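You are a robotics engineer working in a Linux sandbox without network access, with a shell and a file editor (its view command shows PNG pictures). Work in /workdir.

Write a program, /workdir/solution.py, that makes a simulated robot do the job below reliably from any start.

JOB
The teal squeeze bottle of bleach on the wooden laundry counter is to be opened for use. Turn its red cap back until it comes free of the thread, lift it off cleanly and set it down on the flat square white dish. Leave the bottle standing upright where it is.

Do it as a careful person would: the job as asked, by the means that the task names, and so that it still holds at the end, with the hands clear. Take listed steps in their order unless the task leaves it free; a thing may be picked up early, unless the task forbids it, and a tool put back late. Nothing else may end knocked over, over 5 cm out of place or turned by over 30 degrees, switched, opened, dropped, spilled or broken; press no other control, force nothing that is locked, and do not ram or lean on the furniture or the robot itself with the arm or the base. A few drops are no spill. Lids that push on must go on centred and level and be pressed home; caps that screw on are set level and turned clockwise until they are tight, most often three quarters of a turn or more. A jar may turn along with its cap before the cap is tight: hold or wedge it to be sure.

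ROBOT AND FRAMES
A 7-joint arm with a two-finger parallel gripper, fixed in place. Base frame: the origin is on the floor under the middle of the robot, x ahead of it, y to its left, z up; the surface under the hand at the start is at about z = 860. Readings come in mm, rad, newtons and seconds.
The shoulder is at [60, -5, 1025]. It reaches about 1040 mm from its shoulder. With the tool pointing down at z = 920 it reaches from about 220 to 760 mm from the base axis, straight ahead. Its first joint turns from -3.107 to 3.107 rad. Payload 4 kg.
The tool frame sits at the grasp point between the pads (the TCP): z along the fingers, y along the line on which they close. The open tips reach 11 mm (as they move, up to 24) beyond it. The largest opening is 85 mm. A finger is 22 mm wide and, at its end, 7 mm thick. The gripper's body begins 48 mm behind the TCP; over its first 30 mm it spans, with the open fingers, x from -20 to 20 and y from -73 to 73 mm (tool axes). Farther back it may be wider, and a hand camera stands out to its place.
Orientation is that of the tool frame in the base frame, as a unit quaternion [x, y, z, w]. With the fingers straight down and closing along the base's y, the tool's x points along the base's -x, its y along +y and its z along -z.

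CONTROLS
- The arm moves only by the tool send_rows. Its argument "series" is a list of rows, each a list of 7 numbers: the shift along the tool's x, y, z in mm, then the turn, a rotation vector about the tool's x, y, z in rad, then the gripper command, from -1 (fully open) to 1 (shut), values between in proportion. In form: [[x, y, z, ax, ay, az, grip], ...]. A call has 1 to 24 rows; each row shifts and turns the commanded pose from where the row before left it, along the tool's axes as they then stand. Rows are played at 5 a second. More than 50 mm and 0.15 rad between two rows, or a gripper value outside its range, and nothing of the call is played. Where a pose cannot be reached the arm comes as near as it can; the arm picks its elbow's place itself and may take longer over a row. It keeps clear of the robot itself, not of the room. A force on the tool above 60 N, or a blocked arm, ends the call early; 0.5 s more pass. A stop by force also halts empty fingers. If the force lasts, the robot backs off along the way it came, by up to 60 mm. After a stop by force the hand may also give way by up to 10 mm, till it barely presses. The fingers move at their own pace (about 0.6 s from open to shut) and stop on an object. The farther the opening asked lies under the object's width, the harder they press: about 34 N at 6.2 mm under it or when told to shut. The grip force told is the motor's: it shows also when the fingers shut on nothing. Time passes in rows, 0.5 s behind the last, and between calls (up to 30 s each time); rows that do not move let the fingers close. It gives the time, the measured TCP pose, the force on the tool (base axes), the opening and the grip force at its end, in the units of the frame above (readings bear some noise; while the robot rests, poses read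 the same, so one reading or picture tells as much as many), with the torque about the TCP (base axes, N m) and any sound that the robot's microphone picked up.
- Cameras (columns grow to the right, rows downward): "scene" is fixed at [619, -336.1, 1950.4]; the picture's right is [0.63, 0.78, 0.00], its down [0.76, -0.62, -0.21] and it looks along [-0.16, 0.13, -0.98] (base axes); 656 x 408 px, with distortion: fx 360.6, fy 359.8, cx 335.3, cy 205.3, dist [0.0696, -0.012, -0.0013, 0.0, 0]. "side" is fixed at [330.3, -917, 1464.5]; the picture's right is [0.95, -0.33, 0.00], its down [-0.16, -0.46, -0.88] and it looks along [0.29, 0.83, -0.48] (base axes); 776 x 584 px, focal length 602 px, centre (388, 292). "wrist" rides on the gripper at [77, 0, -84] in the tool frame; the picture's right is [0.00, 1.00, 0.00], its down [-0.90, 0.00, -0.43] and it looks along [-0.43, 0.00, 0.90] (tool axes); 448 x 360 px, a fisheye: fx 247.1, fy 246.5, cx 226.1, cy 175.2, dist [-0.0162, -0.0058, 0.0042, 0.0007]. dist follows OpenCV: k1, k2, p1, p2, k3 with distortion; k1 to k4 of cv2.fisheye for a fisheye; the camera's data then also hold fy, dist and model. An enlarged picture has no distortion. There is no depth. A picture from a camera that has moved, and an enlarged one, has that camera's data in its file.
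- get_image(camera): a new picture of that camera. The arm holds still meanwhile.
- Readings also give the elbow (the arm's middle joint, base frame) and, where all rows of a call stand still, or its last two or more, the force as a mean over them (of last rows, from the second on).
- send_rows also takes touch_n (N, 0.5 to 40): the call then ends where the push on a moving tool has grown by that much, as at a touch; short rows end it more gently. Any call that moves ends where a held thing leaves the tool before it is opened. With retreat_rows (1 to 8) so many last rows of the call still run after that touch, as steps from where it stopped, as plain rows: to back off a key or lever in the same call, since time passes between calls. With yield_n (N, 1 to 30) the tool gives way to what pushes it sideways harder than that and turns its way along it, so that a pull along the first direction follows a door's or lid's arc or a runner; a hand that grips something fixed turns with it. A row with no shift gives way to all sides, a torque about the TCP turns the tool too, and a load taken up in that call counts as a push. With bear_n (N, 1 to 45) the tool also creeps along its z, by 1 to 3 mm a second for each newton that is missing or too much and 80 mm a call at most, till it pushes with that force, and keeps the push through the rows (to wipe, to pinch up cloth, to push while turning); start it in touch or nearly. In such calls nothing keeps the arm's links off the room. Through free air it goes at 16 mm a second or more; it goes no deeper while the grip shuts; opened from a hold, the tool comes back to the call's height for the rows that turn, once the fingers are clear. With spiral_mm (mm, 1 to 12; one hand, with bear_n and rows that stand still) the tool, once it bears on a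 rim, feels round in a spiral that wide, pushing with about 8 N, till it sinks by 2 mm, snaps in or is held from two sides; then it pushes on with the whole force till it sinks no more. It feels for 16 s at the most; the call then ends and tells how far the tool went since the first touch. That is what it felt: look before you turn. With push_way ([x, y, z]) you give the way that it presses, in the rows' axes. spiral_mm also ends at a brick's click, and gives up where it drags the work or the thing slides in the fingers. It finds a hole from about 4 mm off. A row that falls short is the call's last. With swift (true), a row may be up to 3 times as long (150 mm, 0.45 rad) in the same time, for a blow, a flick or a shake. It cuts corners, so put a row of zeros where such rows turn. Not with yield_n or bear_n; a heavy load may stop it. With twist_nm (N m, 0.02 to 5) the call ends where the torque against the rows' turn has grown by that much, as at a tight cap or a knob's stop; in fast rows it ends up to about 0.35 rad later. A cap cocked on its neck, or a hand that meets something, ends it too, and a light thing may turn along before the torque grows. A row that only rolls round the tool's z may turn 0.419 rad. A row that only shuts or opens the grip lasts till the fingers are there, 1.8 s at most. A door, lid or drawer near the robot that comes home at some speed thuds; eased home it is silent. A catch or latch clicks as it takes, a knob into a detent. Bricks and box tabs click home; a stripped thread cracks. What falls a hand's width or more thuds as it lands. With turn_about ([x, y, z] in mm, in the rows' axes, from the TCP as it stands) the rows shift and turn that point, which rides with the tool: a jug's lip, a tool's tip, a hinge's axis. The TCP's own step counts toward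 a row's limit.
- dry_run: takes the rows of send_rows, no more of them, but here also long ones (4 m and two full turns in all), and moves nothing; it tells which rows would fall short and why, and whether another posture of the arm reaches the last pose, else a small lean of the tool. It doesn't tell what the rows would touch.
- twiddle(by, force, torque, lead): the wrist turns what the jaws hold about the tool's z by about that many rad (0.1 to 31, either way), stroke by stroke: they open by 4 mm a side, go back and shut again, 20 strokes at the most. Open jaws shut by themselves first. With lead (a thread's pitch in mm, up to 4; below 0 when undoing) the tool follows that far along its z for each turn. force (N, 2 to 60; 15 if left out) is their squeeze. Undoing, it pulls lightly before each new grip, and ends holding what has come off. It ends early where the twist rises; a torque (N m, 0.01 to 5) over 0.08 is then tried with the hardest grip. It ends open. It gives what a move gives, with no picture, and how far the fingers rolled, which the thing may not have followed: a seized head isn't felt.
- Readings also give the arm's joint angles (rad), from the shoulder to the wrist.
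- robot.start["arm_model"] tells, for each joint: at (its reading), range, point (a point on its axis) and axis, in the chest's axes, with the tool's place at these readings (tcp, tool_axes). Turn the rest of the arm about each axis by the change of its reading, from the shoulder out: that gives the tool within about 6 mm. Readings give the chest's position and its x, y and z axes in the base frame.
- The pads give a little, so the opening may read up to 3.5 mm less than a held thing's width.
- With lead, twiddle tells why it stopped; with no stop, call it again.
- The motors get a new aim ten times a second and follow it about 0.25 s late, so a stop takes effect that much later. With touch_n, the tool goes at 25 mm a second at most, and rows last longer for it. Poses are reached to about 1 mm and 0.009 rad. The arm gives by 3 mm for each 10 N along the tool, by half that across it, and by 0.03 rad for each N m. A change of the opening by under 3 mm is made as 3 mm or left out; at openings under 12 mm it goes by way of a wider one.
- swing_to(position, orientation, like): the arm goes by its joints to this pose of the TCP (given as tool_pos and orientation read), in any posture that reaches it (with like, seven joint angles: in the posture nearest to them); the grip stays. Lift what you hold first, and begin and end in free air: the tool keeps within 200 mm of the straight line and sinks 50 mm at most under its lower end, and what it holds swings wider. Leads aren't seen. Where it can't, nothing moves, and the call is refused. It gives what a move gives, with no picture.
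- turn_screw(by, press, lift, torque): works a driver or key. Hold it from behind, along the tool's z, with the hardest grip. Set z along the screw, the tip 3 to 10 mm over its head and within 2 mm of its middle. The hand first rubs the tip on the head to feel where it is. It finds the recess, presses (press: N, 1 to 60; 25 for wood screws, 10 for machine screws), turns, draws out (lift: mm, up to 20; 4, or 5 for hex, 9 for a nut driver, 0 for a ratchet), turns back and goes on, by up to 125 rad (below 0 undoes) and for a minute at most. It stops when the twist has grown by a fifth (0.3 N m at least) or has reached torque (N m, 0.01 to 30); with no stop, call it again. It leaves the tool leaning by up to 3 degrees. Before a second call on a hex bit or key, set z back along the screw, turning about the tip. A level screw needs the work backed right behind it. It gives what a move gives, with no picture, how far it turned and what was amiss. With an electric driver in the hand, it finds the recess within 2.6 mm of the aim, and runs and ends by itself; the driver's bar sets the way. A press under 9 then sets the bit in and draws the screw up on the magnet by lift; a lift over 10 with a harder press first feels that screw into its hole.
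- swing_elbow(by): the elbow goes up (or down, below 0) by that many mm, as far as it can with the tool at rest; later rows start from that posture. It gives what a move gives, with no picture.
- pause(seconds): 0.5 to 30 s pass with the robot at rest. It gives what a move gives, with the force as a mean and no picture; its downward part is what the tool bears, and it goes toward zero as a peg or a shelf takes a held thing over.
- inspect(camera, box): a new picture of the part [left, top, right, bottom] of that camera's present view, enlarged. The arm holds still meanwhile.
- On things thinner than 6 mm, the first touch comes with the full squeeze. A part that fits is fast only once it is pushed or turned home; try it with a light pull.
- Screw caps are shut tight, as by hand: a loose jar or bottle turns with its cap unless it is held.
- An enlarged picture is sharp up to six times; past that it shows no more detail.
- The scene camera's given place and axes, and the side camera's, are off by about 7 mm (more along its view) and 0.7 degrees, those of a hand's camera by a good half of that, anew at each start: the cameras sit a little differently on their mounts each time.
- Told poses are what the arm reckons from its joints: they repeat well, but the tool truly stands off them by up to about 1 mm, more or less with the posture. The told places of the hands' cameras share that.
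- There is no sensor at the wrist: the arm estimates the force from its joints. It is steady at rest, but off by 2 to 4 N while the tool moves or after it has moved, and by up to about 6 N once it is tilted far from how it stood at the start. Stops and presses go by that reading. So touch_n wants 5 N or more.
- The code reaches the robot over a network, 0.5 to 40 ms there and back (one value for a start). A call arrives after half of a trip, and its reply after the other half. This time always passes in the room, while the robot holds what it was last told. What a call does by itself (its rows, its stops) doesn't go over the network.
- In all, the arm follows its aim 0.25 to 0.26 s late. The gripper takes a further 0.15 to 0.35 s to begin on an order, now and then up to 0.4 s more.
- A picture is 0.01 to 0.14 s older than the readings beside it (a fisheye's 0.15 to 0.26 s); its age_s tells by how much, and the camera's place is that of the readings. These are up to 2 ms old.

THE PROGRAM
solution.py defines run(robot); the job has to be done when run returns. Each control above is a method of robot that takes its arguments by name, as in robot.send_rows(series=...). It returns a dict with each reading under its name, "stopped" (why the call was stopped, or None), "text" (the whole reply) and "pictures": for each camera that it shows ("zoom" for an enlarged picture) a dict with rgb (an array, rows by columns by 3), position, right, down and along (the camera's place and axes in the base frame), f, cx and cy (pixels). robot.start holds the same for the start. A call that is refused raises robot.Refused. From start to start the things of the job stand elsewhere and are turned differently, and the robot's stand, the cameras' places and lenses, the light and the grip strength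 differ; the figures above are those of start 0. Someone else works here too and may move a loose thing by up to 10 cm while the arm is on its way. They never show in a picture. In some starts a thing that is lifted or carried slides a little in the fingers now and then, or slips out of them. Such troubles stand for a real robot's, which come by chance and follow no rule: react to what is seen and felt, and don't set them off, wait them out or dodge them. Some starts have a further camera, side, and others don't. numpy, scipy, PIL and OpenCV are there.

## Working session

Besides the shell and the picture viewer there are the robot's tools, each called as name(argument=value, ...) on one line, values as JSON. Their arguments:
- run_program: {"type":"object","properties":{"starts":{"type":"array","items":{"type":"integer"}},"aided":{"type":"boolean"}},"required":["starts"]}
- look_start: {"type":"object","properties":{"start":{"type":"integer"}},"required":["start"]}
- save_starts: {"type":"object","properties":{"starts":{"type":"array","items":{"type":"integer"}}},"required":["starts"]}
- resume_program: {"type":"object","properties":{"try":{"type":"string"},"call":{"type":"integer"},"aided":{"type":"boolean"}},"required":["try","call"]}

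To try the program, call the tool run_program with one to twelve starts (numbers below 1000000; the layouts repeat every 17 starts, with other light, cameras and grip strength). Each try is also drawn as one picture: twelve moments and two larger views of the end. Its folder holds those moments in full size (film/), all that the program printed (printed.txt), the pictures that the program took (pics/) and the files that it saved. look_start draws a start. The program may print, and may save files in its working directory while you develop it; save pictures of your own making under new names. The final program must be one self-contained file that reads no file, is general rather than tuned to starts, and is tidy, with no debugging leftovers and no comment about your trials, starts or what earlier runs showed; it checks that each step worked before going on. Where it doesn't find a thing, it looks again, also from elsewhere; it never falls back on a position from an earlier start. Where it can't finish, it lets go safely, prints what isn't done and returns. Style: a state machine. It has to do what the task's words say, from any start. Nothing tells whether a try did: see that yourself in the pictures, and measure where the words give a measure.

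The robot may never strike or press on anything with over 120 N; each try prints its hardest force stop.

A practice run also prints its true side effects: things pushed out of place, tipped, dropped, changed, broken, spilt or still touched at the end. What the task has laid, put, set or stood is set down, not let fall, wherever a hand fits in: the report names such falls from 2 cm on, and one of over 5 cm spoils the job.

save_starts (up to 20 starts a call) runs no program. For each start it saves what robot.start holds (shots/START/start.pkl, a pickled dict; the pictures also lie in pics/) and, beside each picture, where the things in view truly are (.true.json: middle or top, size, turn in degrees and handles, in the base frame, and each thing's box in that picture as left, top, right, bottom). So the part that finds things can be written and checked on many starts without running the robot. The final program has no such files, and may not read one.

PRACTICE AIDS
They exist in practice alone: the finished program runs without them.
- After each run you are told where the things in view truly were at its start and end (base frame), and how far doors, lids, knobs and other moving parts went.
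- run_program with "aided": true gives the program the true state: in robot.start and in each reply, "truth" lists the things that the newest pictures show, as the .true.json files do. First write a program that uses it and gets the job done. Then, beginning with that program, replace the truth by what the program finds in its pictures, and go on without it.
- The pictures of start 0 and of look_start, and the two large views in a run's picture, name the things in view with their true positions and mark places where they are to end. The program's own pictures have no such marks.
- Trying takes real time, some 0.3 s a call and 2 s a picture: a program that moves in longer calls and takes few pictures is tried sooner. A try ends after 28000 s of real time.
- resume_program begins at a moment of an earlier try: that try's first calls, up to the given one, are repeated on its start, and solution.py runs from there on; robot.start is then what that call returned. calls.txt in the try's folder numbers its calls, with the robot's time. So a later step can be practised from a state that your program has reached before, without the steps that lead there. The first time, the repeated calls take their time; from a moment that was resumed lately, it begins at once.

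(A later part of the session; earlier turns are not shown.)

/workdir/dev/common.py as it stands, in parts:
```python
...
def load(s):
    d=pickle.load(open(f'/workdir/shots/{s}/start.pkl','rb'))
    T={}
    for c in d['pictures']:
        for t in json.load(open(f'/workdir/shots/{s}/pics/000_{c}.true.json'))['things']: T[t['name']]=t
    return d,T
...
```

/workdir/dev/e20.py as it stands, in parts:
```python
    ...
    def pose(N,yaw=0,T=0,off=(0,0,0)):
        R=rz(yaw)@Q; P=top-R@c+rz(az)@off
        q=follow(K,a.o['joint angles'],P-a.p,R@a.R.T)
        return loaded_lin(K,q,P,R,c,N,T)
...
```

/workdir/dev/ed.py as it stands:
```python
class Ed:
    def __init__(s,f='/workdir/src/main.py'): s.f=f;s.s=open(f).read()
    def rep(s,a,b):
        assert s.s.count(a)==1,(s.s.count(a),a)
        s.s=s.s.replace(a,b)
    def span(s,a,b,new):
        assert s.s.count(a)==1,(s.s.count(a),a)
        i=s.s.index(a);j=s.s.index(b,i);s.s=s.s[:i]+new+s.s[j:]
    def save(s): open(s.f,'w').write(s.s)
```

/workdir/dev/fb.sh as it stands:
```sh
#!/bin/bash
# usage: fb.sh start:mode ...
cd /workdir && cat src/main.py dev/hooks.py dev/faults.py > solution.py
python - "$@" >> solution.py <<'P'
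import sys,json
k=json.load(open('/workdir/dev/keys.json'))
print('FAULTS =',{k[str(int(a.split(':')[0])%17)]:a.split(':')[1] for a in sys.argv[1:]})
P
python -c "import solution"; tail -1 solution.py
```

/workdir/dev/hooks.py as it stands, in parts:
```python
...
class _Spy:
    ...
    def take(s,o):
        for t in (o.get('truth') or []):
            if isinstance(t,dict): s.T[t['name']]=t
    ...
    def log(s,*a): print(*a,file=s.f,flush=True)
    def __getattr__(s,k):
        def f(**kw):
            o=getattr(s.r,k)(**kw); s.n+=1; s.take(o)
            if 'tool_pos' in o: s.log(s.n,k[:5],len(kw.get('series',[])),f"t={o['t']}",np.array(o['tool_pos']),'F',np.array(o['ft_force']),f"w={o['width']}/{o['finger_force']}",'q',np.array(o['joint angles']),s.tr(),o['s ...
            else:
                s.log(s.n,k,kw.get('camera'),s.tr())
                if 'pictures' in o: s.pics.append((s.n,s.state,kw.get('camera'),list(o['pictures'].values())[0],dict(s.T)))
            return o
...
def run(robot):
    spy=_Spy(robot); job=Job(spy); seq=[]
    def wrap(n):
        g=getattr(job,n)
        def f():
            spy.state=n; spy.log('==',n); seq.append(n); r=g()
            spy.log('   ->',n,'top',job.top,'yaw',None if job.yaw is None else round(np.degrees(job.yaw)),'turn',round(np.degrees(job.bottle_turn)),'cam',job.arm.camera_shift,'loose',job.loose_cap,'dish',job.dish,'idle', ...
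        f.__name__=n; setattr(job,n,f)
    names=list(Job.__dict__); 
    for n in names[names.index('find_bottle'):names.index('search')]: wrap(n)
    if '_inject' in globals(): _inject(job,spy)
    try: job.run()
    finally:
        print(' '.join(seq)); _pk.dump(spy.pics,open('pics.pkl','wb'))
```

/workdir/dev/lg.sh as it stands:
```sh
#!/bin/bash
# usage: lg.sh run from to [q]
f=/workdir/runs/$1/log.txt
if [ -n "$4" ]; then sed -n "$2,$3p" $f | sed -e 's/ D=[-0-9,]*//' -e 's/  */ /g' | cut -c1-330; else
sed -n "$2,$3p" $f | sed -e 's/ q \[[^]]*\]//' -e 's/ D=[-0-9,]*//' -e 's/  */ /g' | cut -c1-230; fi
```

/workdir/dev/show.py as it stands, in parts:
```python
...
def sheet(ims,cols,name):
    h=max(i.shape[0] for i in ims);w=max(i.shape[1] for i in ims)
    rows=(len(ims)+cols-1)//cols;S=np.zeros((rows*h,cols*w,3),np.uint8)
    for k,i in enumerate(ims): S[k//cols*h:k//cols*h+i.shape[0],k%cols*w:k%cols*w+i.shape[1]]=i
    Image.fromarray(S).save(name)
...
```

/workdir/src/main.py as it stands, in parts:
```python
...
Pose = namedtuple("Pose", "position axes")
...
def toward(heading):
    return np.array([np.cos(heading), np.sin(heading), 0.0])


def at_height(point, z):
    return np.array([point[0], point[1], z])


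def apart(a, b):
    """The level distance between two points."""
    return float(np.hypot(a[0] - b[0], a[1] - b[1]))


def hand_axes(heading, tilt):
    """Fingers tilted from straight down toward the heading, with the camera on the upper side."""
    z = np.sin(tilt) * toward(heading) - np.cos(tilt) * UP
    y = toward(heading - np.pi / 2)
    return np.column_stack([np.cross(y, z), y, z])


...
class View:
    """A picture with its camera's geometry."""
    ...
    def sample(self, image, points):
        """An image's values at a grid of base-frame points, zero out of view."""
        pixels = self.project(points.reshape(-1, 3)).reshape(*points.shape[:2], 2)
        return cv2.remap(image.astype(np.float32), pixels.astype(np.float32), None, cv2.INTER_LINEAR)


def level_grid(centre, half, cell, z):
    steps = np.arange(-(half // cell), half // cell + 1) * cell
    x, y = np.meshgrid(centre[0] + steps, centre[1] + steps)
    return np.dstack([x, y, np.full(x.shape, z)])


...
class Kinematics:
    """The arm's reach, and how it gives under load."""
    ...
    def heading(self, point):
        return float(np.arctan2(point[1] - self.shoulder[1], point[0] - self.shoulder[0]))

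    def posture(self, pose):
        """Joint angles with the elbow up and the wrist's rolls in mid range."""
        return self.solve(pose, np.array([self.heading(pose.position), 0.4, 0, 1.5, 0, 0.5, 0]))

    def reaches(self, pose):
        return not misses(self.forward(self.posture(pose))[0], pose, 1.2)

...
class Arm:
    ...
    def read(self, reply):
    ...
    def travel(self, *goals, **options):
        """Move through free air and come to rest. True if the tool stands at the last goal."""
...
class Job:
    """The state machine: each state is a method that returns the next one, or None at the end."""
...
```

run_program(starts=[75,81,77,78,79,80], aided=true)

```text
start 75: the program ran to its end; ended at 248 s after 114 calls; force stops 0; side effects: none; picture: runs/043_start75/film.png
truly, at the start (base frame, mm): thick bleach bottle middle [577.0, 374.0, 991.0], turned -127.0 degrees; tablet dish middle [234.0, 300.0, 864.0], turned -86.0 degrees; hand spa dial middle [326.0, 432.0, 897.0], turned to 0.0 degrees (shut 0.0, open 120.0); bath thermometer middle [65.0, 467.0, 868.0], turned -43.0 degrees; thermometer button middle [4.0, 524.0, 878.0], slid to -0.0 (shut 0.0, open 3.0); rolled face cloth middle [64.0, 573.0, 886.0]; rolled face cloth middle [128.0, 630.0, 886.0]; lid middle [577.0, 374.0, 1112.0], turned -127.0 degrees
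truly, at the end (base frame, mm): thick bleach bottle middle [576.0, 374.0, 991.0], turned -125.0 degrees; tablet dish middle [234.0, 300.0, 864.0], turned -86.0 degrees; lid middle [234.0, 303.0, 878.0], turned -18.0 degrees; hand spa dial middle [326.0, 432.0, 897.0], turned to 0.0 degrees (shut 0.0, open 120.0); hand spa middle [428.0, 456.0, 915.0], turned -48.0 degrees; bath thermometer middle [65.0, 467.0, 868.0], turned -43.0 degrees
truly, parts that move: hand spa dial turns from 0 (shut) to 120 (open) degrees: 0 at the start, 0 to 0 on the way, 0 at the end; thermometer button slides from 0 (shut) to 3 (open) mm: -0 at the start, -0 to -0 on the way, -0 at the end; spin dryer crank turns from 0 (shut) to 360 (open) degrees: 0 at the start, 0 to 0 on the way, 0 at the end; spin dryer lid turns from 0 (shut) to 95 (open) degrees: -0 at the start, -0 to -0 on the way, -0 at the end; spin dryer basket turns from 0 (shut) to 360 (open) degrees: 0 at the start, 0 to 0 on the way, 0 at the end
fault noside
Done: the cap lies on the dish and the bottle stands open in its place.
find_bottle measure_bottle loosen measure_bottle unscrew measure_bottle pinch_cap lift_cap find_dish aim_at_dish set_down verify

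start 81: the program ran to its end; ended at 246 s after 114 calls; force stops 0; side effects: none; picture: runs/043_start81/film.png
truly, at the start (base frame, mm): thick bleach bottle middle [570.0, -445.0, 991.0], turned -126.0 degrees; tablet dish middle [378.0, -195.0, 864.0], turned 52.0 degrees; spin dryer lid middle [328.0, -523.0, 1014.0], turned to -0.0 degrees (shut 0.0, open 95.0); spin dryer crank middle [464.0, -378.0, 1013.0], turned to 0.0 degrees (shut 0.0, open 360.0); spin dryer basket middle [331.0, -526.0, 932.0], turned to 0.0 degrees (shut 0.0, open 360.0)
truly, at the end (base frame, mm): thick bleach bottle middle [570.0, -444.0, 991.0], turned -123.0 degrees; tablet dish middle [378.0, -195.0, 864.0], turned 52.0 degrees; spin dryer crank middle [464.0, -378.0, 1013.0], turned to 0.0 degrees (shut 0.0, open 360.0); lid middle [378.0, -200.0, 878.0], turned -127.0 degrees; spin dryer lid middle [328.0, -523.0, 1014.0], turned to -0.0 degrees (shut 0.0, open 95.0); hand spa dial middle [628.0, -39.0, 897.0], turned to 0.0 degrees (shut 0.0, open 120.0); spin dryer basket middle [331.0, -526.0, 932.0], turned to 0.0 degrees (shut 0.0, open 360.0); hand spa middle [663.0, -138.0, 915.0], turned -132.0 degrees
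truly, parts that move: spin dryer lid turns from 0 (shut) to 95 (open) degrees: -0 at the start, -0 to -0 on the way, -0 at the end; spin dryer crank turns from 0 (shut) to 360 (open) degrees: 0 at the start, 0 to 0 on the way, 0 at the end; spin dryer basket turns from 0 (shut) to 360 (open) degrees: 0 at the start, 0 to 0 on the way, 0 at the end; hand spa dial turns from 0 (shut) to 120 (open) degrees: 0 at the start, 0 to 0 on the way, 0 at the end
fault noside
Done: the cap lies on the dish and the bottle stands open in its place.
find_bottle measure_bottle loosen measure_bottle unscrew measure_bottle pinch_cap lift_cap find_dish aim_at_dish set_down verify

start 77: the program ran to its end; ended at 389 s after 198 calls; force stops 0; side effects: none; picture: runs/043_start77/film.png
truly, at the start (base frame, mm): thick bleach bottle middle [655.0, 453.0, 991.0], turned 65.0 degrees; tablet dish middle [491.0, 28.0, 864.0], turned -18.0 degrees; spin dryer crank middle [624.0, 300.0, 1013.0], turned to 0.0 degrees (shut 0.0, open 360.0); lid middle [655.0, 453.0, 1112.0], turned 65.0 degrees; hand spa dial middle [295.0, 482.0, 897.0], turned to 0.0 degrees (shut 0.0, open 120.0); hand spa middle [396.0, 512.0, 915.0], turned -45.0 degrees
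truly, at the end (base frame, mm): thick bleach bottle middle [655.0, 453.0, 991.0], turned 68.0 degrees; tablet dish middle [491.0, 28.0, 864.0], turned -18.0 degrees; spin dryer crank middle [624.0, 300.0, 1013.0], turned to 0.0 degrees (shut 0.0, open 360.0); lid middle [519.0, 350.0, 874.0], turned 144.0 degrees; spin dryer lid middle [761.0, 156.0, 1014.0], turned to -0.0 degrees (shut 0.0, open 95.0); hand spa plug middle [517.0, 731.0, 1090.0], turned -45.0 degrees; hand spa middle [396.0, 512.0, 915.0], turned -45.0 degrees; hand spa dial middle [295.0, 482.0, 897.0], turned to 0.0 degrees (shut 0.0, open 120.0); spin dryer basket middle [764.0, 159.0, 932.0], turned to 0.0 degrees (shut 0.0, open 360.0)
truly, parts that move: spin dryer crank turns from 0 (shut) to 360 (open) degrees: 0 at the start, 0 to 0 on the way, 0 at the end; hand spa dial turns from 0 (shut) to 120 (open) degrees: 0 at the start, 0 to 0 on the way, 0 at the end; spin dryer lid turns from 0 (shut) to 95 (open) degrees: -0 at the start, -0 to -0 on the way, -0 at the end; spin dryer basket turns from 0 (shut) to 360 (open) degrees: 0 at the start, 0 to 0 on the way, 0 at the end
fault nofixed
Not done: setting the cap on the dish (the step 'find_dish' keeps failing).
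find_bottle measure_bottle loosen measure_bottle unscrew measure_bottle pinch_cap lift_cap find_dish start_over find_dish start_over find_dish start_over find_dish start_over find_dish start_over find_dish start_over find_dish start_over find_dish start_over

start 78: the program ran to its end; ended at 1 s after 24 calls; force stops 0; side effects: none; picture: runs/043_start78/film.png
truly, at the start (base frame, mm): thick bleach bottle middle [318.0, 382.0, 991.0], turned -56.0 degrees; tablet dish middle [79.0, 340.0, 864.0], turned -51.0 degrees; hand spa dial middle [-71.0, 524.0, 897.0], turned to 0.0 degrees (shut 0.0, open 120.0); lid middle [318.0, 382.0, 1112.0], turned -56.0 degrees; hand spa middle [-18.0, 615.0, 915.0], turned -2.0 degrees; hand spa plug middle [-82.0, 858.0, 1090.0], turned -2.0 degrees; spin dryer crank middle [293.0, 619.0, 1013.0], turned to 0.0 degrees (shut 0.0, open 360.0)
truly, at the end (base frame, mm): thick bleach bottle middle [318.0, 382.0, 991.0], turned -56.0 degrees; tablet dish middle [79.0, 340.0, 864.0], turned -51.0 degrees; hand spa dial middle [-71.0, 524.0, 897.0], turned to 0.0 degrees (shut 0.0, open 120.0); lid middle [318.0, 382.0, 1112.0], turned -56.0 degrees; hand spa middle [-18.0, 615.0, 915.0], turned -2.0 degrees; hand spa plug middle [-82.0, 858.0, 1090.0], turned -2.0 degrees; spin dryer crank middle [293.0, 619.0, 1013.0], turned to 0.0 degrees (shut 0.0, open 360.0)
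truly, parts that move: hand spa dial turns from 0 (shut) to 120 (open) degrees: 0 at the start, 0 to 0 on the way, 0 at the end; spin dryer crank turns from 0 (shut) to 360 (open) degrees: 0 at the start, 0 to 0 on the way, 0 at the end
fault nofixed
Not done: unscrewing the cap, lifting it off and setting it on the dish (the step 'find_bottle' keeps failing).
find_bottle start_over find_bottle start_over find_bottle start_over find_bottle start_over find_bottle start_over find_bottle start_over find_bottle start_over find_bottle start_over

start 79: the program ran to its end; ended at 177 s after 81 calls; force stops 0; side effects: none; picture: runs/043_start79/film.png
truly, at the start (base frame, mm): thick bleach bottle middle [428.0, 304.0, 991.0], turned 148.0 degrees; tablet dish middle [269.0, 328.0, 864.0], turned -72.0 degrees; lid middle [428.0, 304.0, 1112.0], turned 148.0 degrees; spin dryer crank middle [603.0, 398.0, 1013.0], turned to 0.0 degrees (shut 0.0, open 360.0)
truly, at the end (base frame, mm): thick bleach bottle middle [428.0, 305.0, 991.0], turned 149.0 degrees; tablet dish middle [269.0, 328.0, 864.0], turned -72.0 degrees; lid middle [470.0, 140.0, 874.0], turned 23.0 degrees; spin dryer crank middle [603.0, 398.0, 1013.0], turned to 0.0 degrees (shut 0.0, open 360.0); spin dryer lid middle [755.0, 269.0, 1014.0], turned to -0.0 degrees (shut 0.0, open 95.0); spin dryer basket middle [758.0, 272.0, 932.0], turned to 0.0 degrees (shut 0.0, open 360.0)
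truly, parts that move: spin dryer crank turns from 0 (shut) to 360 (open) degrees: 0 at the start, 0 to 0 on the way, 0 at the end; spin dryer lid turns from 0 (shut) to 95 (open) degrees: -0 at the start, -0 to -0 on the way, -0 at the end; hand spa dial turns from 0 (shut) to 120 (open) degrees: 0 at the start, 0 to 0 on the way, 0 at the end; spin dryer basket turns from 0 (shut) to 360 (open) degrees: 0 at the start, 0 to 0 on the way, 0 at the end
fault nodish
Not done: setting the cap on the dish (test).
find_bottle measure_bottle loosen measure_bottle unscrew measure_bottle pinch_cap lift_cap

start 80: the program ran to its end; ended at 252 s after 116 calls; force stops 0; side effects: none; picture: runs/043_start80/film.png
truly, at the start (base frame, mm): thick bleach bottle middle [748.0, 297.0, 991.0], turned -112.0 degrees; tablet dish middle [474.0, 59.0, 864.0], turned -124.0 degrees; spin dryer crank middle [594.0, 267.0, 1013.0], turned to 0.0 degrees (shut 0.0, open 360.0); lid middle [748.0, 297.0, 1112.0], turned -112.0 degrees; spin dryer lid middle [728.0, 120.0, 1014.0], turned to -0.0 degrees (shut 0.0, open 95.0); hand spa dial middle [269.0, 457.0, 897.0], turned to 0.0 degrees (shut 0.0, open 120.0); hand spa middle [371.0, 485.0, 915.0], turned -47.0 degrees
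truly, at the end (base frame, mm): thick bleach bottle middle [748.0, 297.0, 991.0], turned -111.0 degrees; tablet dish middle [474.0, 59.0, 864.0], turned -124.0 degrees; spin dryer crank middle [594.0, 267.0, 1013.0], turned to 0.0 degrees (shut 0.0, open 360.0); spin dryer lid middle [728.0, 120.0, 1014.0], turned to -0.0 degrees (shut 0.0, open 95.0); lid middle [518.0, 199.0, 874.0], turned -151.0 degrees; spin dryer basket middle [731.0, 123.0, 932.0], turned to 0.0 degrees (shut 0.0, open 360.0)
truly, parts that move: spin dryer crank turns from 0 (shut) to 360 (open) degrees: 0 at the start, 0 to 0 on the way, 0 at the end; spin dryer lid turns from 0 (shut) to 95 (open) degrees: -0 at the start, -0 to -0 on the way, -0 at the end; hand spa dial turns from 0 (shut) to 120 (open) degrees: 0 at the start, 0 to 0 on the way, 0 at the end; spin dryer basket turns from 0 (shut) to 360 (open) degrees: 0 at the start, 0 to 0 on the way, 0 at the end
fault nodish
Not done: setting the cap on the dish (test).
find_bottle measure_bottle loosen measure_bottle unscrew measure_bottle pinch_cap lift_cap
```

```bash
cd /workdir && dev/lg.sh 043_start78 1 12 q; head -c 1500 runs/043_start78/calls.txt; python - <<'P'
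import sys,pickle,numpy as np
sys.path.insert(0,'/workdir/src'); import main as M
np.set_printoptions(precision=2,suppress=True)
S=pickle.load(open('/workdir/shots/10/start.pkl','rb')); K=M.Kinematics(S)
print(K.limits)
for r in(350,400,450,500):
  for z in(1236,1296):
    o=[]
    for t in(0,15,25,35,45):
        p=M.Pose(M.at_height(K.shoulder+r*M.toward(0.5),z),M.hand_axes(0.5,np.radians(t)))
        o.append(K.reaches(p))
    print(r,z,o,K.posture(p))
P
```

```text
== find_bottle
== start_over
 -> start_over top None yaw None turn 0 cam [0. 0. 0.] loose None dish None idle 0.0 B=318,382,991 y-56 t0 L=318,382,1112 rel0 t0
== find_bottle
== start_over
 -> start_over top None yaw None turn 0 cam [0. 0. 0.] loose None dish None idle 0.0 B=318,382,991 y-56 t0 L=318,382,1112 rel0 t0
== find_bottle
== start_over
 -> start_over top None yaw None turn 0 cam [0. 0. 0.] loose None dish None idle 0.0 B=318,382,991 y-56 t0 L=318,382,1112 rel0 t0
== find_bottle
== start_over
 -> start_over top None yaw None turn 0 cam [0. 0. 0.] loose None dish None idle 0.0 B=318,382,991 y-56 t0 L=318,382,1112 rel0 t0
[[-3.03  3.03]
 [-2.18  2.18]
 [-3.03  3.03]
 [ 0.37  2.51]
 [-3.03  3.03]
 [-2.02  2.02]
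 [-3.03  3.03]]
350 1236 [True, True, True, True, True] [ 0.48 -0.44 -0.    1.85 -0.01  0.94  0.02]
350 1296 [False, True, True, True, True] [ 0.48 -0.41 -0.    1.64 -0.01  1.12  0.01]
400 1236 [True, True, True, True, True] [ 0.48 -0.32 -0.01  1.79 -0.01  0.88  0.01]
400 1296 [False, True, True, True, True] [ 0.49 -0.29 -0.    1.58 -0.01  1.07  0.01]
450 1236 [True, True, True, True, True] [ 0.48 -0.2  -0.01  1.71 -0.01  0.84  0.01]
450 1296 [False, True, True, True, True] [ 0.49 -0.18 -0.01  1.5  -0.01  1.03  0.01]
500 1236 [False, True, True, True, True] [ 0.49 -0.08 -0.01  1.62 -0.01  0.82  0.01]
500 1296 [False, True, True, True, True] [ 0.49 -0.06 -0.    1.41 -0.    1.01  0.01]head: cannot open 'runs/043_start78/calls.txt' for reading: No such file or directory
```

```bash
cd /workdir && python - <<'P'
import sys; sys.path.insert(0,'dev')
from ed import Ed
e=Ed('/workdir/dev/hooks.py')
e.rep("            o=getattr(s.r,k)(**kw); s.n+=1; s.take(o)","            try: o=getattr(s.r,k)(**kw)\n            except s.Refused as x: s.log('REFUSED',k,np.array(kw.get('position',0)),np.array(kw.get('like',0)),x); s.nref=s.__dict__.get('nref',0)+1; raise\n            s.n+=1; s.take(o)")
e.rep("print(' '.join(seq));","print(' '.join(seq),'| refused',spy.__dict__.get('nref',0));")
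e.save()
P
dev/fb.sh 78:nofixed
```

```text
FAULTS = {318: 'nofixed'}
```

run_program(starts=[78], aided=true)

```text
start 78: the program ran to its end; ended at 1 s after 24 calls; force stops 0; side effects: none; picture: runs/044_start78/film.png
truly, at the start (base frame, mm): thick bleach bottle middle [318.0, 382.0, 991.0], turned -56.0 degrees; tablet dish middle [79.0, 340.0, 864.0], turned -51.0 degrees; hand spa dial middle [-71.0, 524.0, 897.0], turned to 0.0 degrees (shut 0.0, open 120.0); lid middle [318.0, 382.0, 1112.0], turned -56.0 degrees; hand spa middle [-18.0, 615.0, 915.0], turned -2.0 degrees; hand spa plug middle [-82.0, 858.0, 1090.0], turned -2.0 degrees; spin dryer crank middle [293.0, 619.0, 1013.0], turned to 0.0 degrees (shut 0.0, open 360.0)
truly, at the end (base frame, mm): thick bleach bottle middle [318.0, 382.0, 991.0], turned -56.0 degrees; tablet dish middle [79.0, 340.0, 864.0], turned -51.0 degrees; hand spa dial middle [-71.0, 524.0, 897.0], turned to 0.0 degrees (shut 0.0, open 120.0); lid middle [318.0, 382.0, 1112.0], turned -56.0 degrees; hand spa middle [-18.0, 615.0, 915.0], turned -2.0 degrees; hand spa plug middle [-82.0, 858.0, 1090.0], turned -2.0 degrees; spin dryer crank middle [293.0, 619.0, 1013.0], turned to 0.0 degrees (shut 0.0, open 360.0)
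truly, parts that move: hand spa dial turns from 0 (shut) to 120 (open) degrees: 0 at the start, 0 to 0 on the way, 0 at the end; spin dryer crank turns from 0 (shut) to 360 (open) degrees: 0 at the start, 0 to 0 on the way, 0 at the end
fault nofixed
Not done: unscrewing the cap, lifting it off and setting it on the dish (the step 'find_bottle' keeps failing).
find_bottle start_over find_bottle start_over find_bottle start_over find_bottle start_over find_bottle start_over find_bottle start_over find_bottle start_over find_bottle start_over | refused 24
```

```bash
cd /workdir && head -5 runs/044_start78/log.txt | cut -c1-600
```

```text
== find_bottle
REFUSED swing_to [ -31.6  440.6 1296. ] [ 1.8 -0.1 -0.   1.3 -0.   1.3  0. ] it found no way there; nothing moved
REFUSED swing_to [ -41.2  451.8 1296. ] [ 1.7  0.2 -0.1  0.8  0.1  1.8  0.7] it found no way there; nothing moved
REFUSED swing_to [ -38.9  453.  1296. ] [ 1.7  0.4 -0.1  0.5  0.1  2.   1. ] it found no way there; nothing moved
== start_over
```

```bash
cd /workdir && cat src/main.py > solution.py && cat >> solution.py <<'P'

np.set_printoptions(precision=2,suppress=True,linewidth=200)
def run(robot):
    j=Job(robot); a=j.arm; print('start',a.pose.position,a.joints,j.ahead)
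    for r,z,t,off in((450,1296,35,0),(450,1270,35,0),(450,1250,35,0),(450,1236,35,0),(450,1296,35,0),(450,1296,35,-0.7),(400,1320,35,-0.7),(450,1236,35,0.7),(450,1236,35,-0.7)):
        h=j.ahead+off
        p=Pose(at_height(j.model.shoulder+r*toward(h),z),hand_axes(h,np.radians(t))); q=j.model.posture(p)
        try:
            o=robot.swing_to(position=p.position.tolist(),like=q.tolist(),orientation=Rotation.from_matrix(p.axes).as_quat().tolist()); a.read(o); print(r,z,t,off,'ok',a.pose.position,a.joints)
        except robot.Refused as x: print(r,z,t,off,x)
    for z in(1280,1320,1360):
        print(z,a.travel(Pose(at_height(a.pose.position,z),a.pose.axes)),a.pose.position)
P
```

```text
(no output)
```

run_program(starts=[78], aided=true)

```text
start 78: the program ran to its end; ended at 12 s after 12 calls; force stops 0; side effects: none; picture: runs/045_start78/film.png
truly, at the start (base frame, mm): thick bleach bottle middle [318.0, 382.0, 991.0], turned -56.0 degrees; tablet dish middle [79.0, 340.0, 864.0], turned -51.0 degrees; hand spa dial middle [-71.0, 524.0, 897.0], turned to 0.0 degrees (shut 0.0, open 120.0); lid middle [318.0, 382.0, 1112.0], turned -56.0 degrees; hand spa middle [-18.0, 615.0, 915.0], turned -2.0 degrees; hand spa plug middle [-82.0, 858.0, 1090.0], turned -2.0 degrees; spin dryer crank middle [293.0, 619.0, 1013.0], turned to 0.0 degrees (shut 0.0, open 360.0)
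truly, at the end (base frame, mm): thick bleach bottle middle [318.0, 382.0, 991.0], turned -56.0 degrees; tablet dish middle [79.0, 340.0, 864.0], turned -51.0 degrees; lid middle [318.0, 382.0, 1112.0], turned -56.0 degrees; spin dryer crank middle [293.0, 619.0, 1013.0], turned to 0.0 degrees (shut 0.0, open 360.0)
truly, parts that move: hand spa dial turns from 0 (shut) to 120 (open) degrees: 0 at the start, 0 to 0 on the way, 0 at the end; spin dryer crank turns from 0 (shut) to 360 (open) degrees: 0 at the start, 0 to 0 on the way, 0 at the end; spin dryer lid turns from 0 (shut) to 95 (open) degrees: -0 at the start, -0 to -0 on the way, -0 at the end; spin dryer basket turns from 0 (shut) to 360 (open) degrees: 0 at the start, 0 to 0 on the way, 0 at the end
start [ -33.9  451.6 1233.6] [ 1.68  0.45 -0.22  0.68  0.11  2.02  1.31] 1.775805255595667
450 1296 35 0 it found no way there; nothing moved
450 1270 35 0 it found no way there; nothing moved
450 1250 35 0 it found no way there; nothing moved
450 1236 35 0 it found no way there; nothing moved
450 1296 35 0 it found no way there; nothing moved
450 1296 35 -0.7 ok [ 274.2  395.6 1296.3] [ 1.12 -0.06  0.05  1.29  0.    1.3  -0.  ]
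400 1320 35 -0.7 ok [ 250.1  351.6 1319.8] [ 1.02 -0.15 -0.04  1.28 -0.01  1.4   0.01]
450 1236 35 0.7 it found no way there; nothing moved
450 1236 35 -0.7 ok [ 274.3  396.4 1235.3] [ 1.01 -0.09 -0.06  1.51 -0.01  1.11  0.01]
1280 True [ 274.2  395.8 1279.9]
1320 True [ 273.4  395.9 1320.6]
1360 True [ 273.   396.3 1360.3]
```

```bash
cd /workdir && python - <<'P'
import sys,pickle,numpy as np
sys.path.insert(0,'/workdir/src'); sys.path.insert(0,'dev'); import main as M, show
np.set_printoptions(precision=2,suppress=True)
for s in range(17):
    S=pickle.load(open(f'/workdir/shots/{s}/start.pkl','rb')); K=M.Kinematics(S)
    print(s,S['tool_pos'],round(K.heading(S['tool_pos']),2),round(M.apart(S['tool_pos'],K.shoulder)),np.array(S['joint angles']),K.shoulder)
ims=[]
for s in(10,9):
    S=pickle.load(open(f'/workdir/shots/{s}/start.pkl','rb'))
    ims+=[np.array(S['pictures'][c]['rgb'],np.uint8) for c in('side','scene')]
show.sheet(ims,2,'/tmp/s.png')
P
```

```text
0 [359.7, 110.3, 1234.0] 0.35 319 [ 0.09  0.06 -0.28  1.2   0.02  1.89  2.77] [  60.1    -0.08 1024.8 ]
1 [392.9, 239.7, 1234.1] 0.62 410 [ 0.63  0.28  0.02  0.92 -0.01  1.94  2.52] [  60.1    -0.12 1024.8 ]
2 [217.8, -306.7, 1234.1] -1.1 345 [-0.91  0.11  0.23  1.14 -0.03  1.9  -2.01] [  59.9   -0.1 1024.8]
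3 [372.3, -54.4, 1234.3] -0.17 317 [ 0.45  0.03  0.67  1.23 -0.02  1.89 -2.93] [  60.      0.03 1024.7 ]
4 [372.0, -56.1, 1234.1] -0.18 317 [ 0.33  0.04  0.54  1.22 -0.02  1.89 -2.93] [  60.     0.  1024.7]
5 [399.9, 226.1, 1233.8] 0.59 408 [ 0.49  0.28 -0.15  0.92  0.05  1.94  2.52] [  60.2     0.02 1024.7 ]
6 [368.4, 75.1, 1256.3] 0.24 318 [ 2.24 -0.38  1.35  1.14  0.42  2.05  2.44] [  59.9   -0.1 1024.8]
7 [142.6, 347.9, 1234.2] 1.34 358 [ 1.36  0.14  0.04  1.1  -0.01  1.9   1.81] [  59.9    -0.22 1024.9 ]
8 [188.4, 325.3, 1233.8] 1.19 350 [ 1.27  0.12  0.09  1.12 -0.01  1.9   1.96] [  59.9    -0.09 1024.9 ]
9 [354.6, 124.2, 1233.5] 0.4 320 [ 0.08  0.06 -0.35  1.19  0.02  1.89  2.72] [  59.9     0.08 1024.9 ]
10 [299.7, 227.6, 1234.5] 0.76 331 [0.76 0.08 0.   1.17 0.   1.89 2.38] [  59.9    -0.09 1024.8 ]
11 [232.6, 295.7, 1256.1] 1.04 342 [ 1.06  0.13  0.03  1.04 -0.    1.97  2.1 ] [  60.     -0.11 1024.7 ]
12 [376.2, -8.3, 1234.3] -0.03 316 [ 1.92 -0.4   1.29  1.24  0.42  1.98  2.66] [  60.      0.02 1024.7 ]
13 [155.2, -342.8, 1234.5] -1.3 356 [-1.01  0.13  0.37  1.11 -0.05  1.9  -1.78] [  59.8   -0.1 1024.6]
14 [367.5, -79.2, 1269.6] -0.25 317 [ 0.44  0.08  0.81  1.07 -0.06  2.02 -2.8 ] [  60.1    -0.08 1025.  ]
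15 [376.4, -3.4, 1233.9] -0.01 317 [ 1.94 -0.41  1.29  1.24  0.43  1.99  2.64] [  59.9    0.2 1024.9]
16 [369.8, 70.4, 1233.8] 0.22 318 [ 2.15 -0.37  1.33  1.24  0.39  1.97  2.46] [  60.1    -0.11 1024.9 ]
```

View /tmp/s.png

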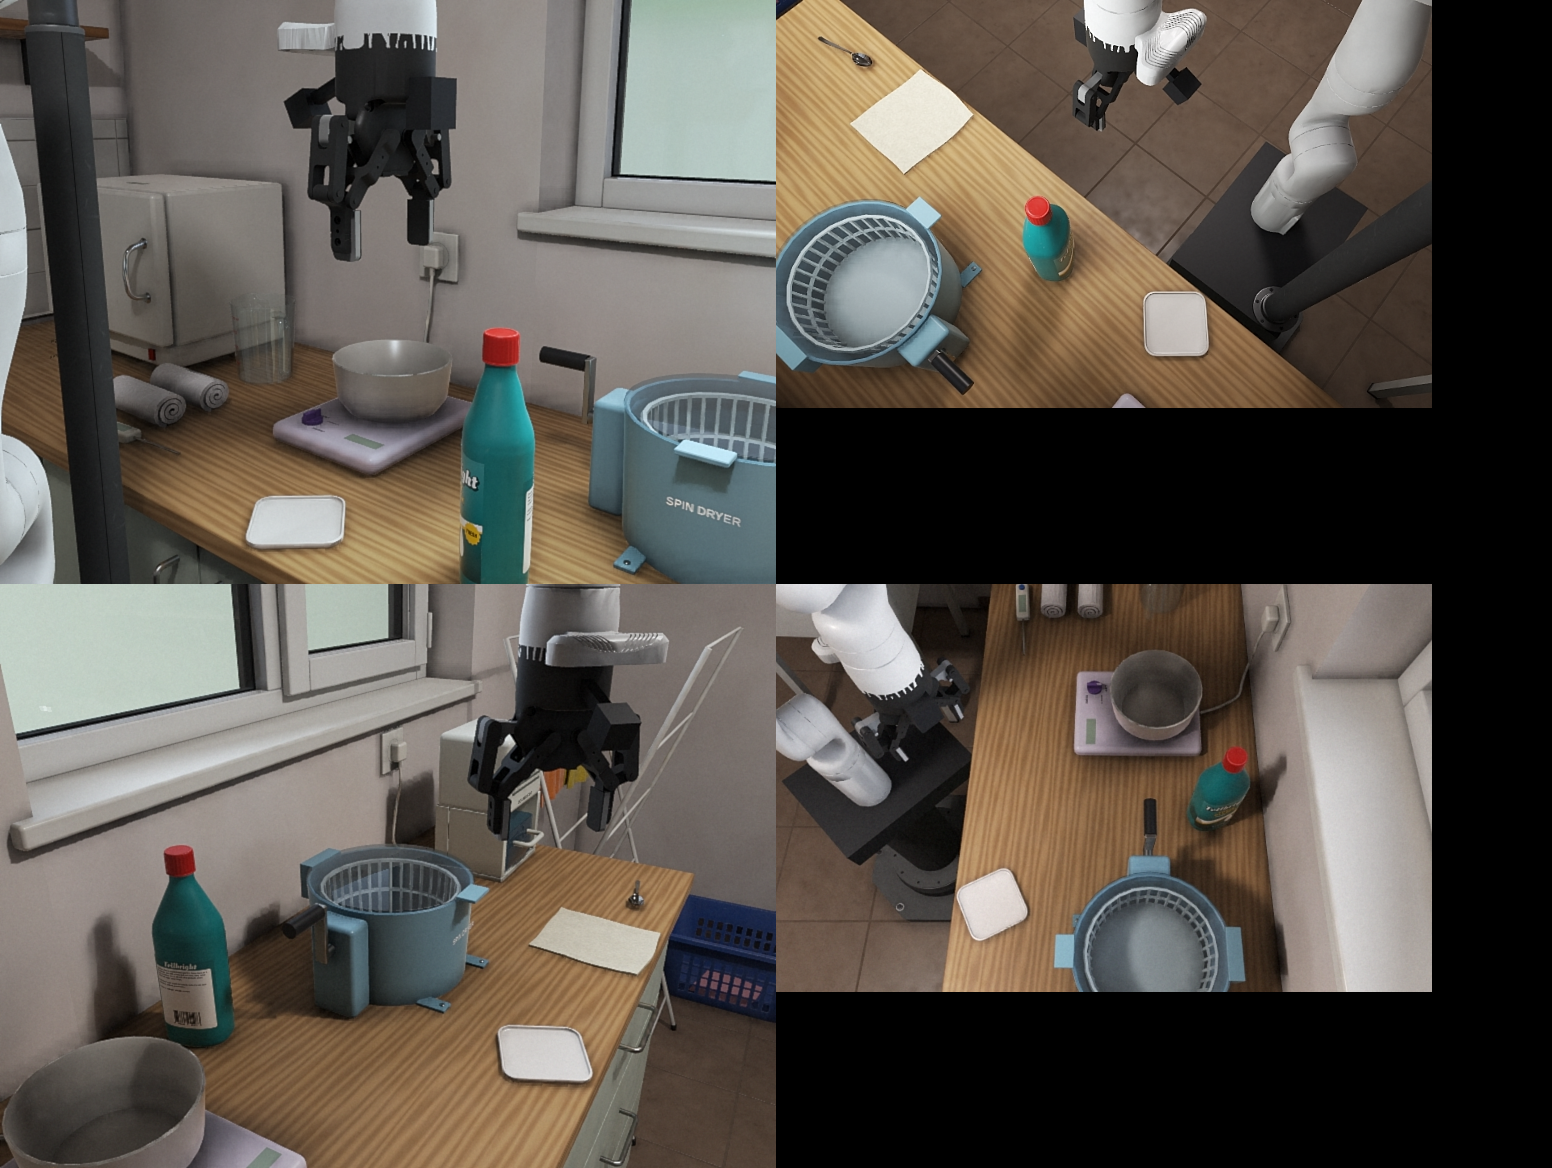

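```bash
cd /workdir && ls runs/045_start78/film runs/043_start77/film; grep -n "== find_dish" runs/043_start77/log.txt | head -2; n=$(grep -n "== find_dish" runs/043_start77/log.txt | head -1 | cut -d: -f1); dev/lg.sh 043_start77 $n $((n+24)) q; dev/lg.sh 043_start77 1 8 q
```

```text
runs/043_start77/film:
00_0s.png
01_20s.png
02_47s.png
03_63s.png
04_88s.png
05_109s.png
06_141s.png
07_168s.png
08_208s.png
09_257s.png
10_330s.png
11_389s.png

runs/045_start78/film:
00_0s.png
01_0s.png
02_6s.png
03_6s.png
04_6s.png
05_6s.png
06_12s.png
07_12s.png
08_12s.png
09_12s.png
10_12s.png
11_12s.png
117:== find_dish
129:== find_dish
== find_dish
101 send_ 8 t=214.2 [ 570.9 392.1 1236.5] F [ 0.5 0.7 -2.8] w=35.1/31.7 q [ 0.7 0.4 0.1 0.9 -0.1 1.2 0. ] B=655,453,991 y68 t0 L=574,394,1224 rel25 t0 
102 swing 0 t=216.2 [ 351.9 341.6 1296.3] F [ 2.5 -0.3 -2.7] w=35.1/31.8 q [ 0.8 -0.1 -0. 1.3 -0. 1.3 0. ] B=655,453,991 y68 t0 L=355,345,1284 rel37 t1 
103 send_ 2 t=217.2 [ 352.4 341.7 1296.3] F [ 2.5 -0.3 -2.7] w=35.1/32.0 q [ 0.8 -0.1 -0. 1.3 -0. 1.3 0. ] B=655,453,991 y68 t0 L=355,345,1285 rel37 t1 
104 get_image wrist B=655,453,991 y68 t0 L=355,345,1285 rel37 t1
105 swing 0 t=223.5 [ 503.8 72.5 1295.7] F [-0.3 0. -1.2] w=35.1/31.9 q [ 0.3 -0.1 0.1 1.3 0. 1.3 -0. ] B=655,453,991 y68 t0 L=508,73,1284 rel-3 t1 
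106 send_ 2 t=224.4 [ 503.9 72.9 1295.7] F [-0.3 0. -1.1] w=35.1/31.7 q [ 0.3 -0.1 0.1 1.3 0. 1.3 -0. ] B=655,453,991 y68 t0 L=508,73,1284 rel-3 t1 
107 get_image wrist B=655,453,991 y68 t0 L=508,73,1284 rel-3 t1
108 swing 0 t=230.4 [ 352.5 342.1 1295.9] F [ 2.5 0.2 -1.7] w=35.1/31.3 q [ 0.8 -0.1 -0.1 1.3 -0. 1.3 0. ] B=655,453,991 y68 t0 L=355,345,1284 rel37 t1 
109 swing 0 t=232.0 [ 217.7 421.1 1295.8] F [ 2. 0. -1.9] w=35.1/31.8 q [ 1.1 -0.1 -0.1 1.3 -0. 1.3 0. ] B=655,453,991 y68 t0 L=219,425,1284 rel57 t0 
== start_over
 -> start_over top [ 654.3 453.9 1129. ] yaw 68 turn 2 cam [-4.6 1. -2.8] loose None dish None idle -2.3 B=655,453,991 y68 t0 L=219,425,1284 rel57 t0
== find_dish
110 swing 0 t=233.7 [ 352.8 341.3 1295.9] F [ 1.3 0.8 -0.7] w=35.1/31.7 q [ 0.9 -0.1 0.1 1.3 0. 1.3 0. ] B=655,453,991 y68 t0 L=356,344,1284 rel37 t0 
111 send_ 2 t=234.6 [ 352.5 341.5 1296. ] F [ 1.3 0.8 -0.8] w=35.1/31.5 q [ 0.9 -0.1 0.1 1.3 0. 1.3 0. ] B=655,453,991 y68 t0 L=355,344,1284 rel37 t0 
112 get_image wrist B=655,453,991 y68 t0 L=355,344,1284 rel37 t0
113 swing 0 t=240.6 [ 503.7 72.5 1296. ] F [ 0.4 1. -1. ] w=35.1/31.6 q [ 0.3 -0.1 0.1 1.3 0. 1.3 0. ] B=655,453,991 y68 t0 L=508,73,1284 rel-3 t0 
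114 send_ 2 t=241.5 [ 504. 73.1 1295.7] F [ 0.4 1.1 -1.1] w=35.1/31.5 q [ 0.3 -0.1 0.1 1.3 0. 1.3 0. ] B=655,453,991 y68 t0 L=508,74,1284 rel-3 t0 
115 get_image wrist B=655,453,991 y68 t0 L=508,74,1284 rel-3 t0
116 swing 0 t=247.2 [ 352.7 342.3 1296.3] F [ 1.2 0.1 -2.8] w=35.1/31.6 q [ 0.8 -0.1 -0.1 1.3 -0. 1.3 0. ] B=655,453,991 y68 t0 L=355,345,1285 rel37 t0 
117 swing 0 t=248.6 [ 216.7 422.4 1296.4] F [ 0.1 0.9 -1.2] w=35.1/31.8 q [ 1.1 -0.1 -0.1 1.3 -0. 1.3 0. ] B=655,453,991 y68 t0 L=218,426,1285 rel57 t1 
== start_over
 -> start_over top [ 654.3 453.9 1129. ] yaw 68 turn 2 cam [-4.6 1. -2.8] loose None dish None idle -2.3 B=655,453,991 y68 t0 L=218,426,1285 rel57 t1
== find_dish
118 swing 0 t=250.3 [ 353.2 341.3 1295.8] F [ 0.1 0.1 -1.5] w=35.1/32.1 q [ 0.9 -0.1 0.1 1.3 0. 1.3 -0. ] B=655,453,991 y68 t0 L=356,344,1284 rel37 t0 
== find_bottle
1 swing 0 t=7.3 [ 352.7 341.6 1296.1] F [ 0.1 -1.2 -2.6] w=85.1/0.1 q [ 0.9 -0.1 0.1 1.3 0. 1.3 0. ] B=655,453,991 y65 t0 L=655,453,1112 rel0 t0 
2 send_ 2 t=8.3 [ 352.6 341.7 1296.2] F [ 0.1 -1.2 -2.6] w=85.1/0.0 q [ 0.9 -0.1 0.1 1.3 0. 1.3 0. ] B=655,453,991 y65 t0 L=655,453,1112 rel0 t0 
3 get_image wrist B=655,453,991 y65 t0 L=655,453,1112 rel0 t0
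 -> find_bottle top [ 655.5 460.4 1126. ] yaw None turn 0 cam [0. 0. 0.] loose None dish None idle 0.0 B=655,453,991 y65 t0 L=655,453,1112 rel0 t0
== measure_bottle
4 swing 0 t=10.6 [ 546.1 375.1 1236.1] F [ 2.6 1.1 -1. ] w=85.1/0.1 q [ 0.7 0.2 0. 1.3 -0. 0.8 0. ] B=655,453,991 y65 t0 L=655,453,1112 rel0 t0 
5 send_ 9 t=13.0 [ 648.2 421.9 1190.6] F [ 0.3 0.3 -1.6] w=85.1/0.1 q [ 0.3 0.7 -0.3 0.6 -0.4 1.3 0.9] B=655,453,991 y65 t0 L=655,453,1112 rel0 t0 
```

View /workdir/runs/045_start78/film.png

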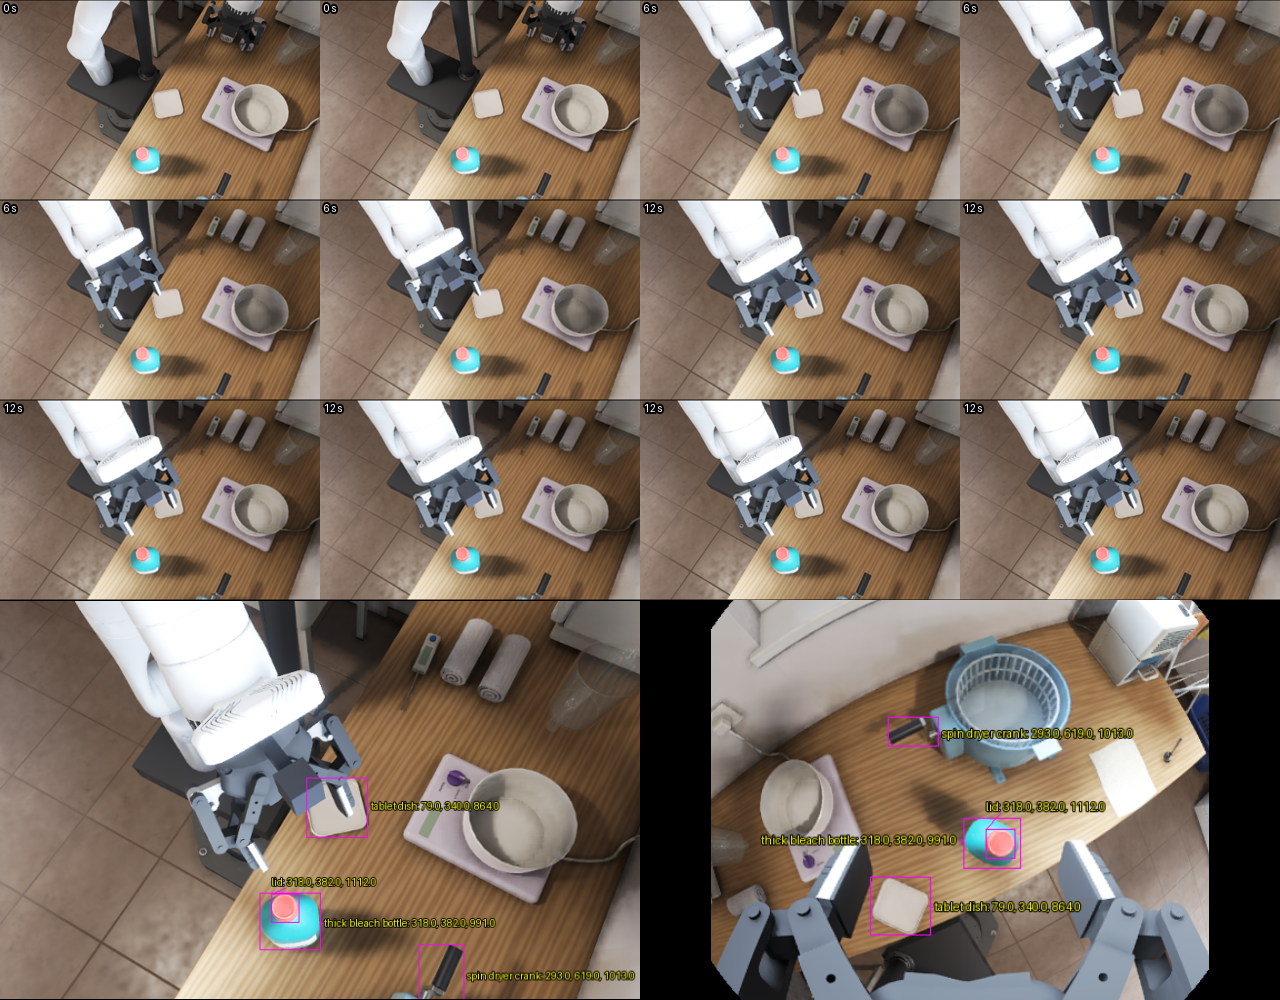

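```bash
cd /workdir && python - <<'P'
import sys,pickle,numpy as np,cv2
sys.path.insert(0,'/workdir/src'); sys.path.insert(0,'dev'); import main as M, show
ims=[]
for s in range(77):
    S=pickle.load(open(f'/workdir/shots/{s}/start.pkl','rb'))
    v=M.View(S['pictures']['scene']); g=M.level_grid((100,0),360,4.5,840)
    im=v.sample(np.array(S['pictures']['scene']['rgb']),g); im=(255*(im/255)**0.55).astype(np.uint8)
    im=np.ascontiguousarray(im.transpose(1,0,2)[::-1,::-1])
    cv2.putText(im,str(s),(2,12),0,0.45,(0,255,0),1); ims.append(im)
show.sheet(ims,10,'/tmp/s.png')
P
```

```text
(no output)
```

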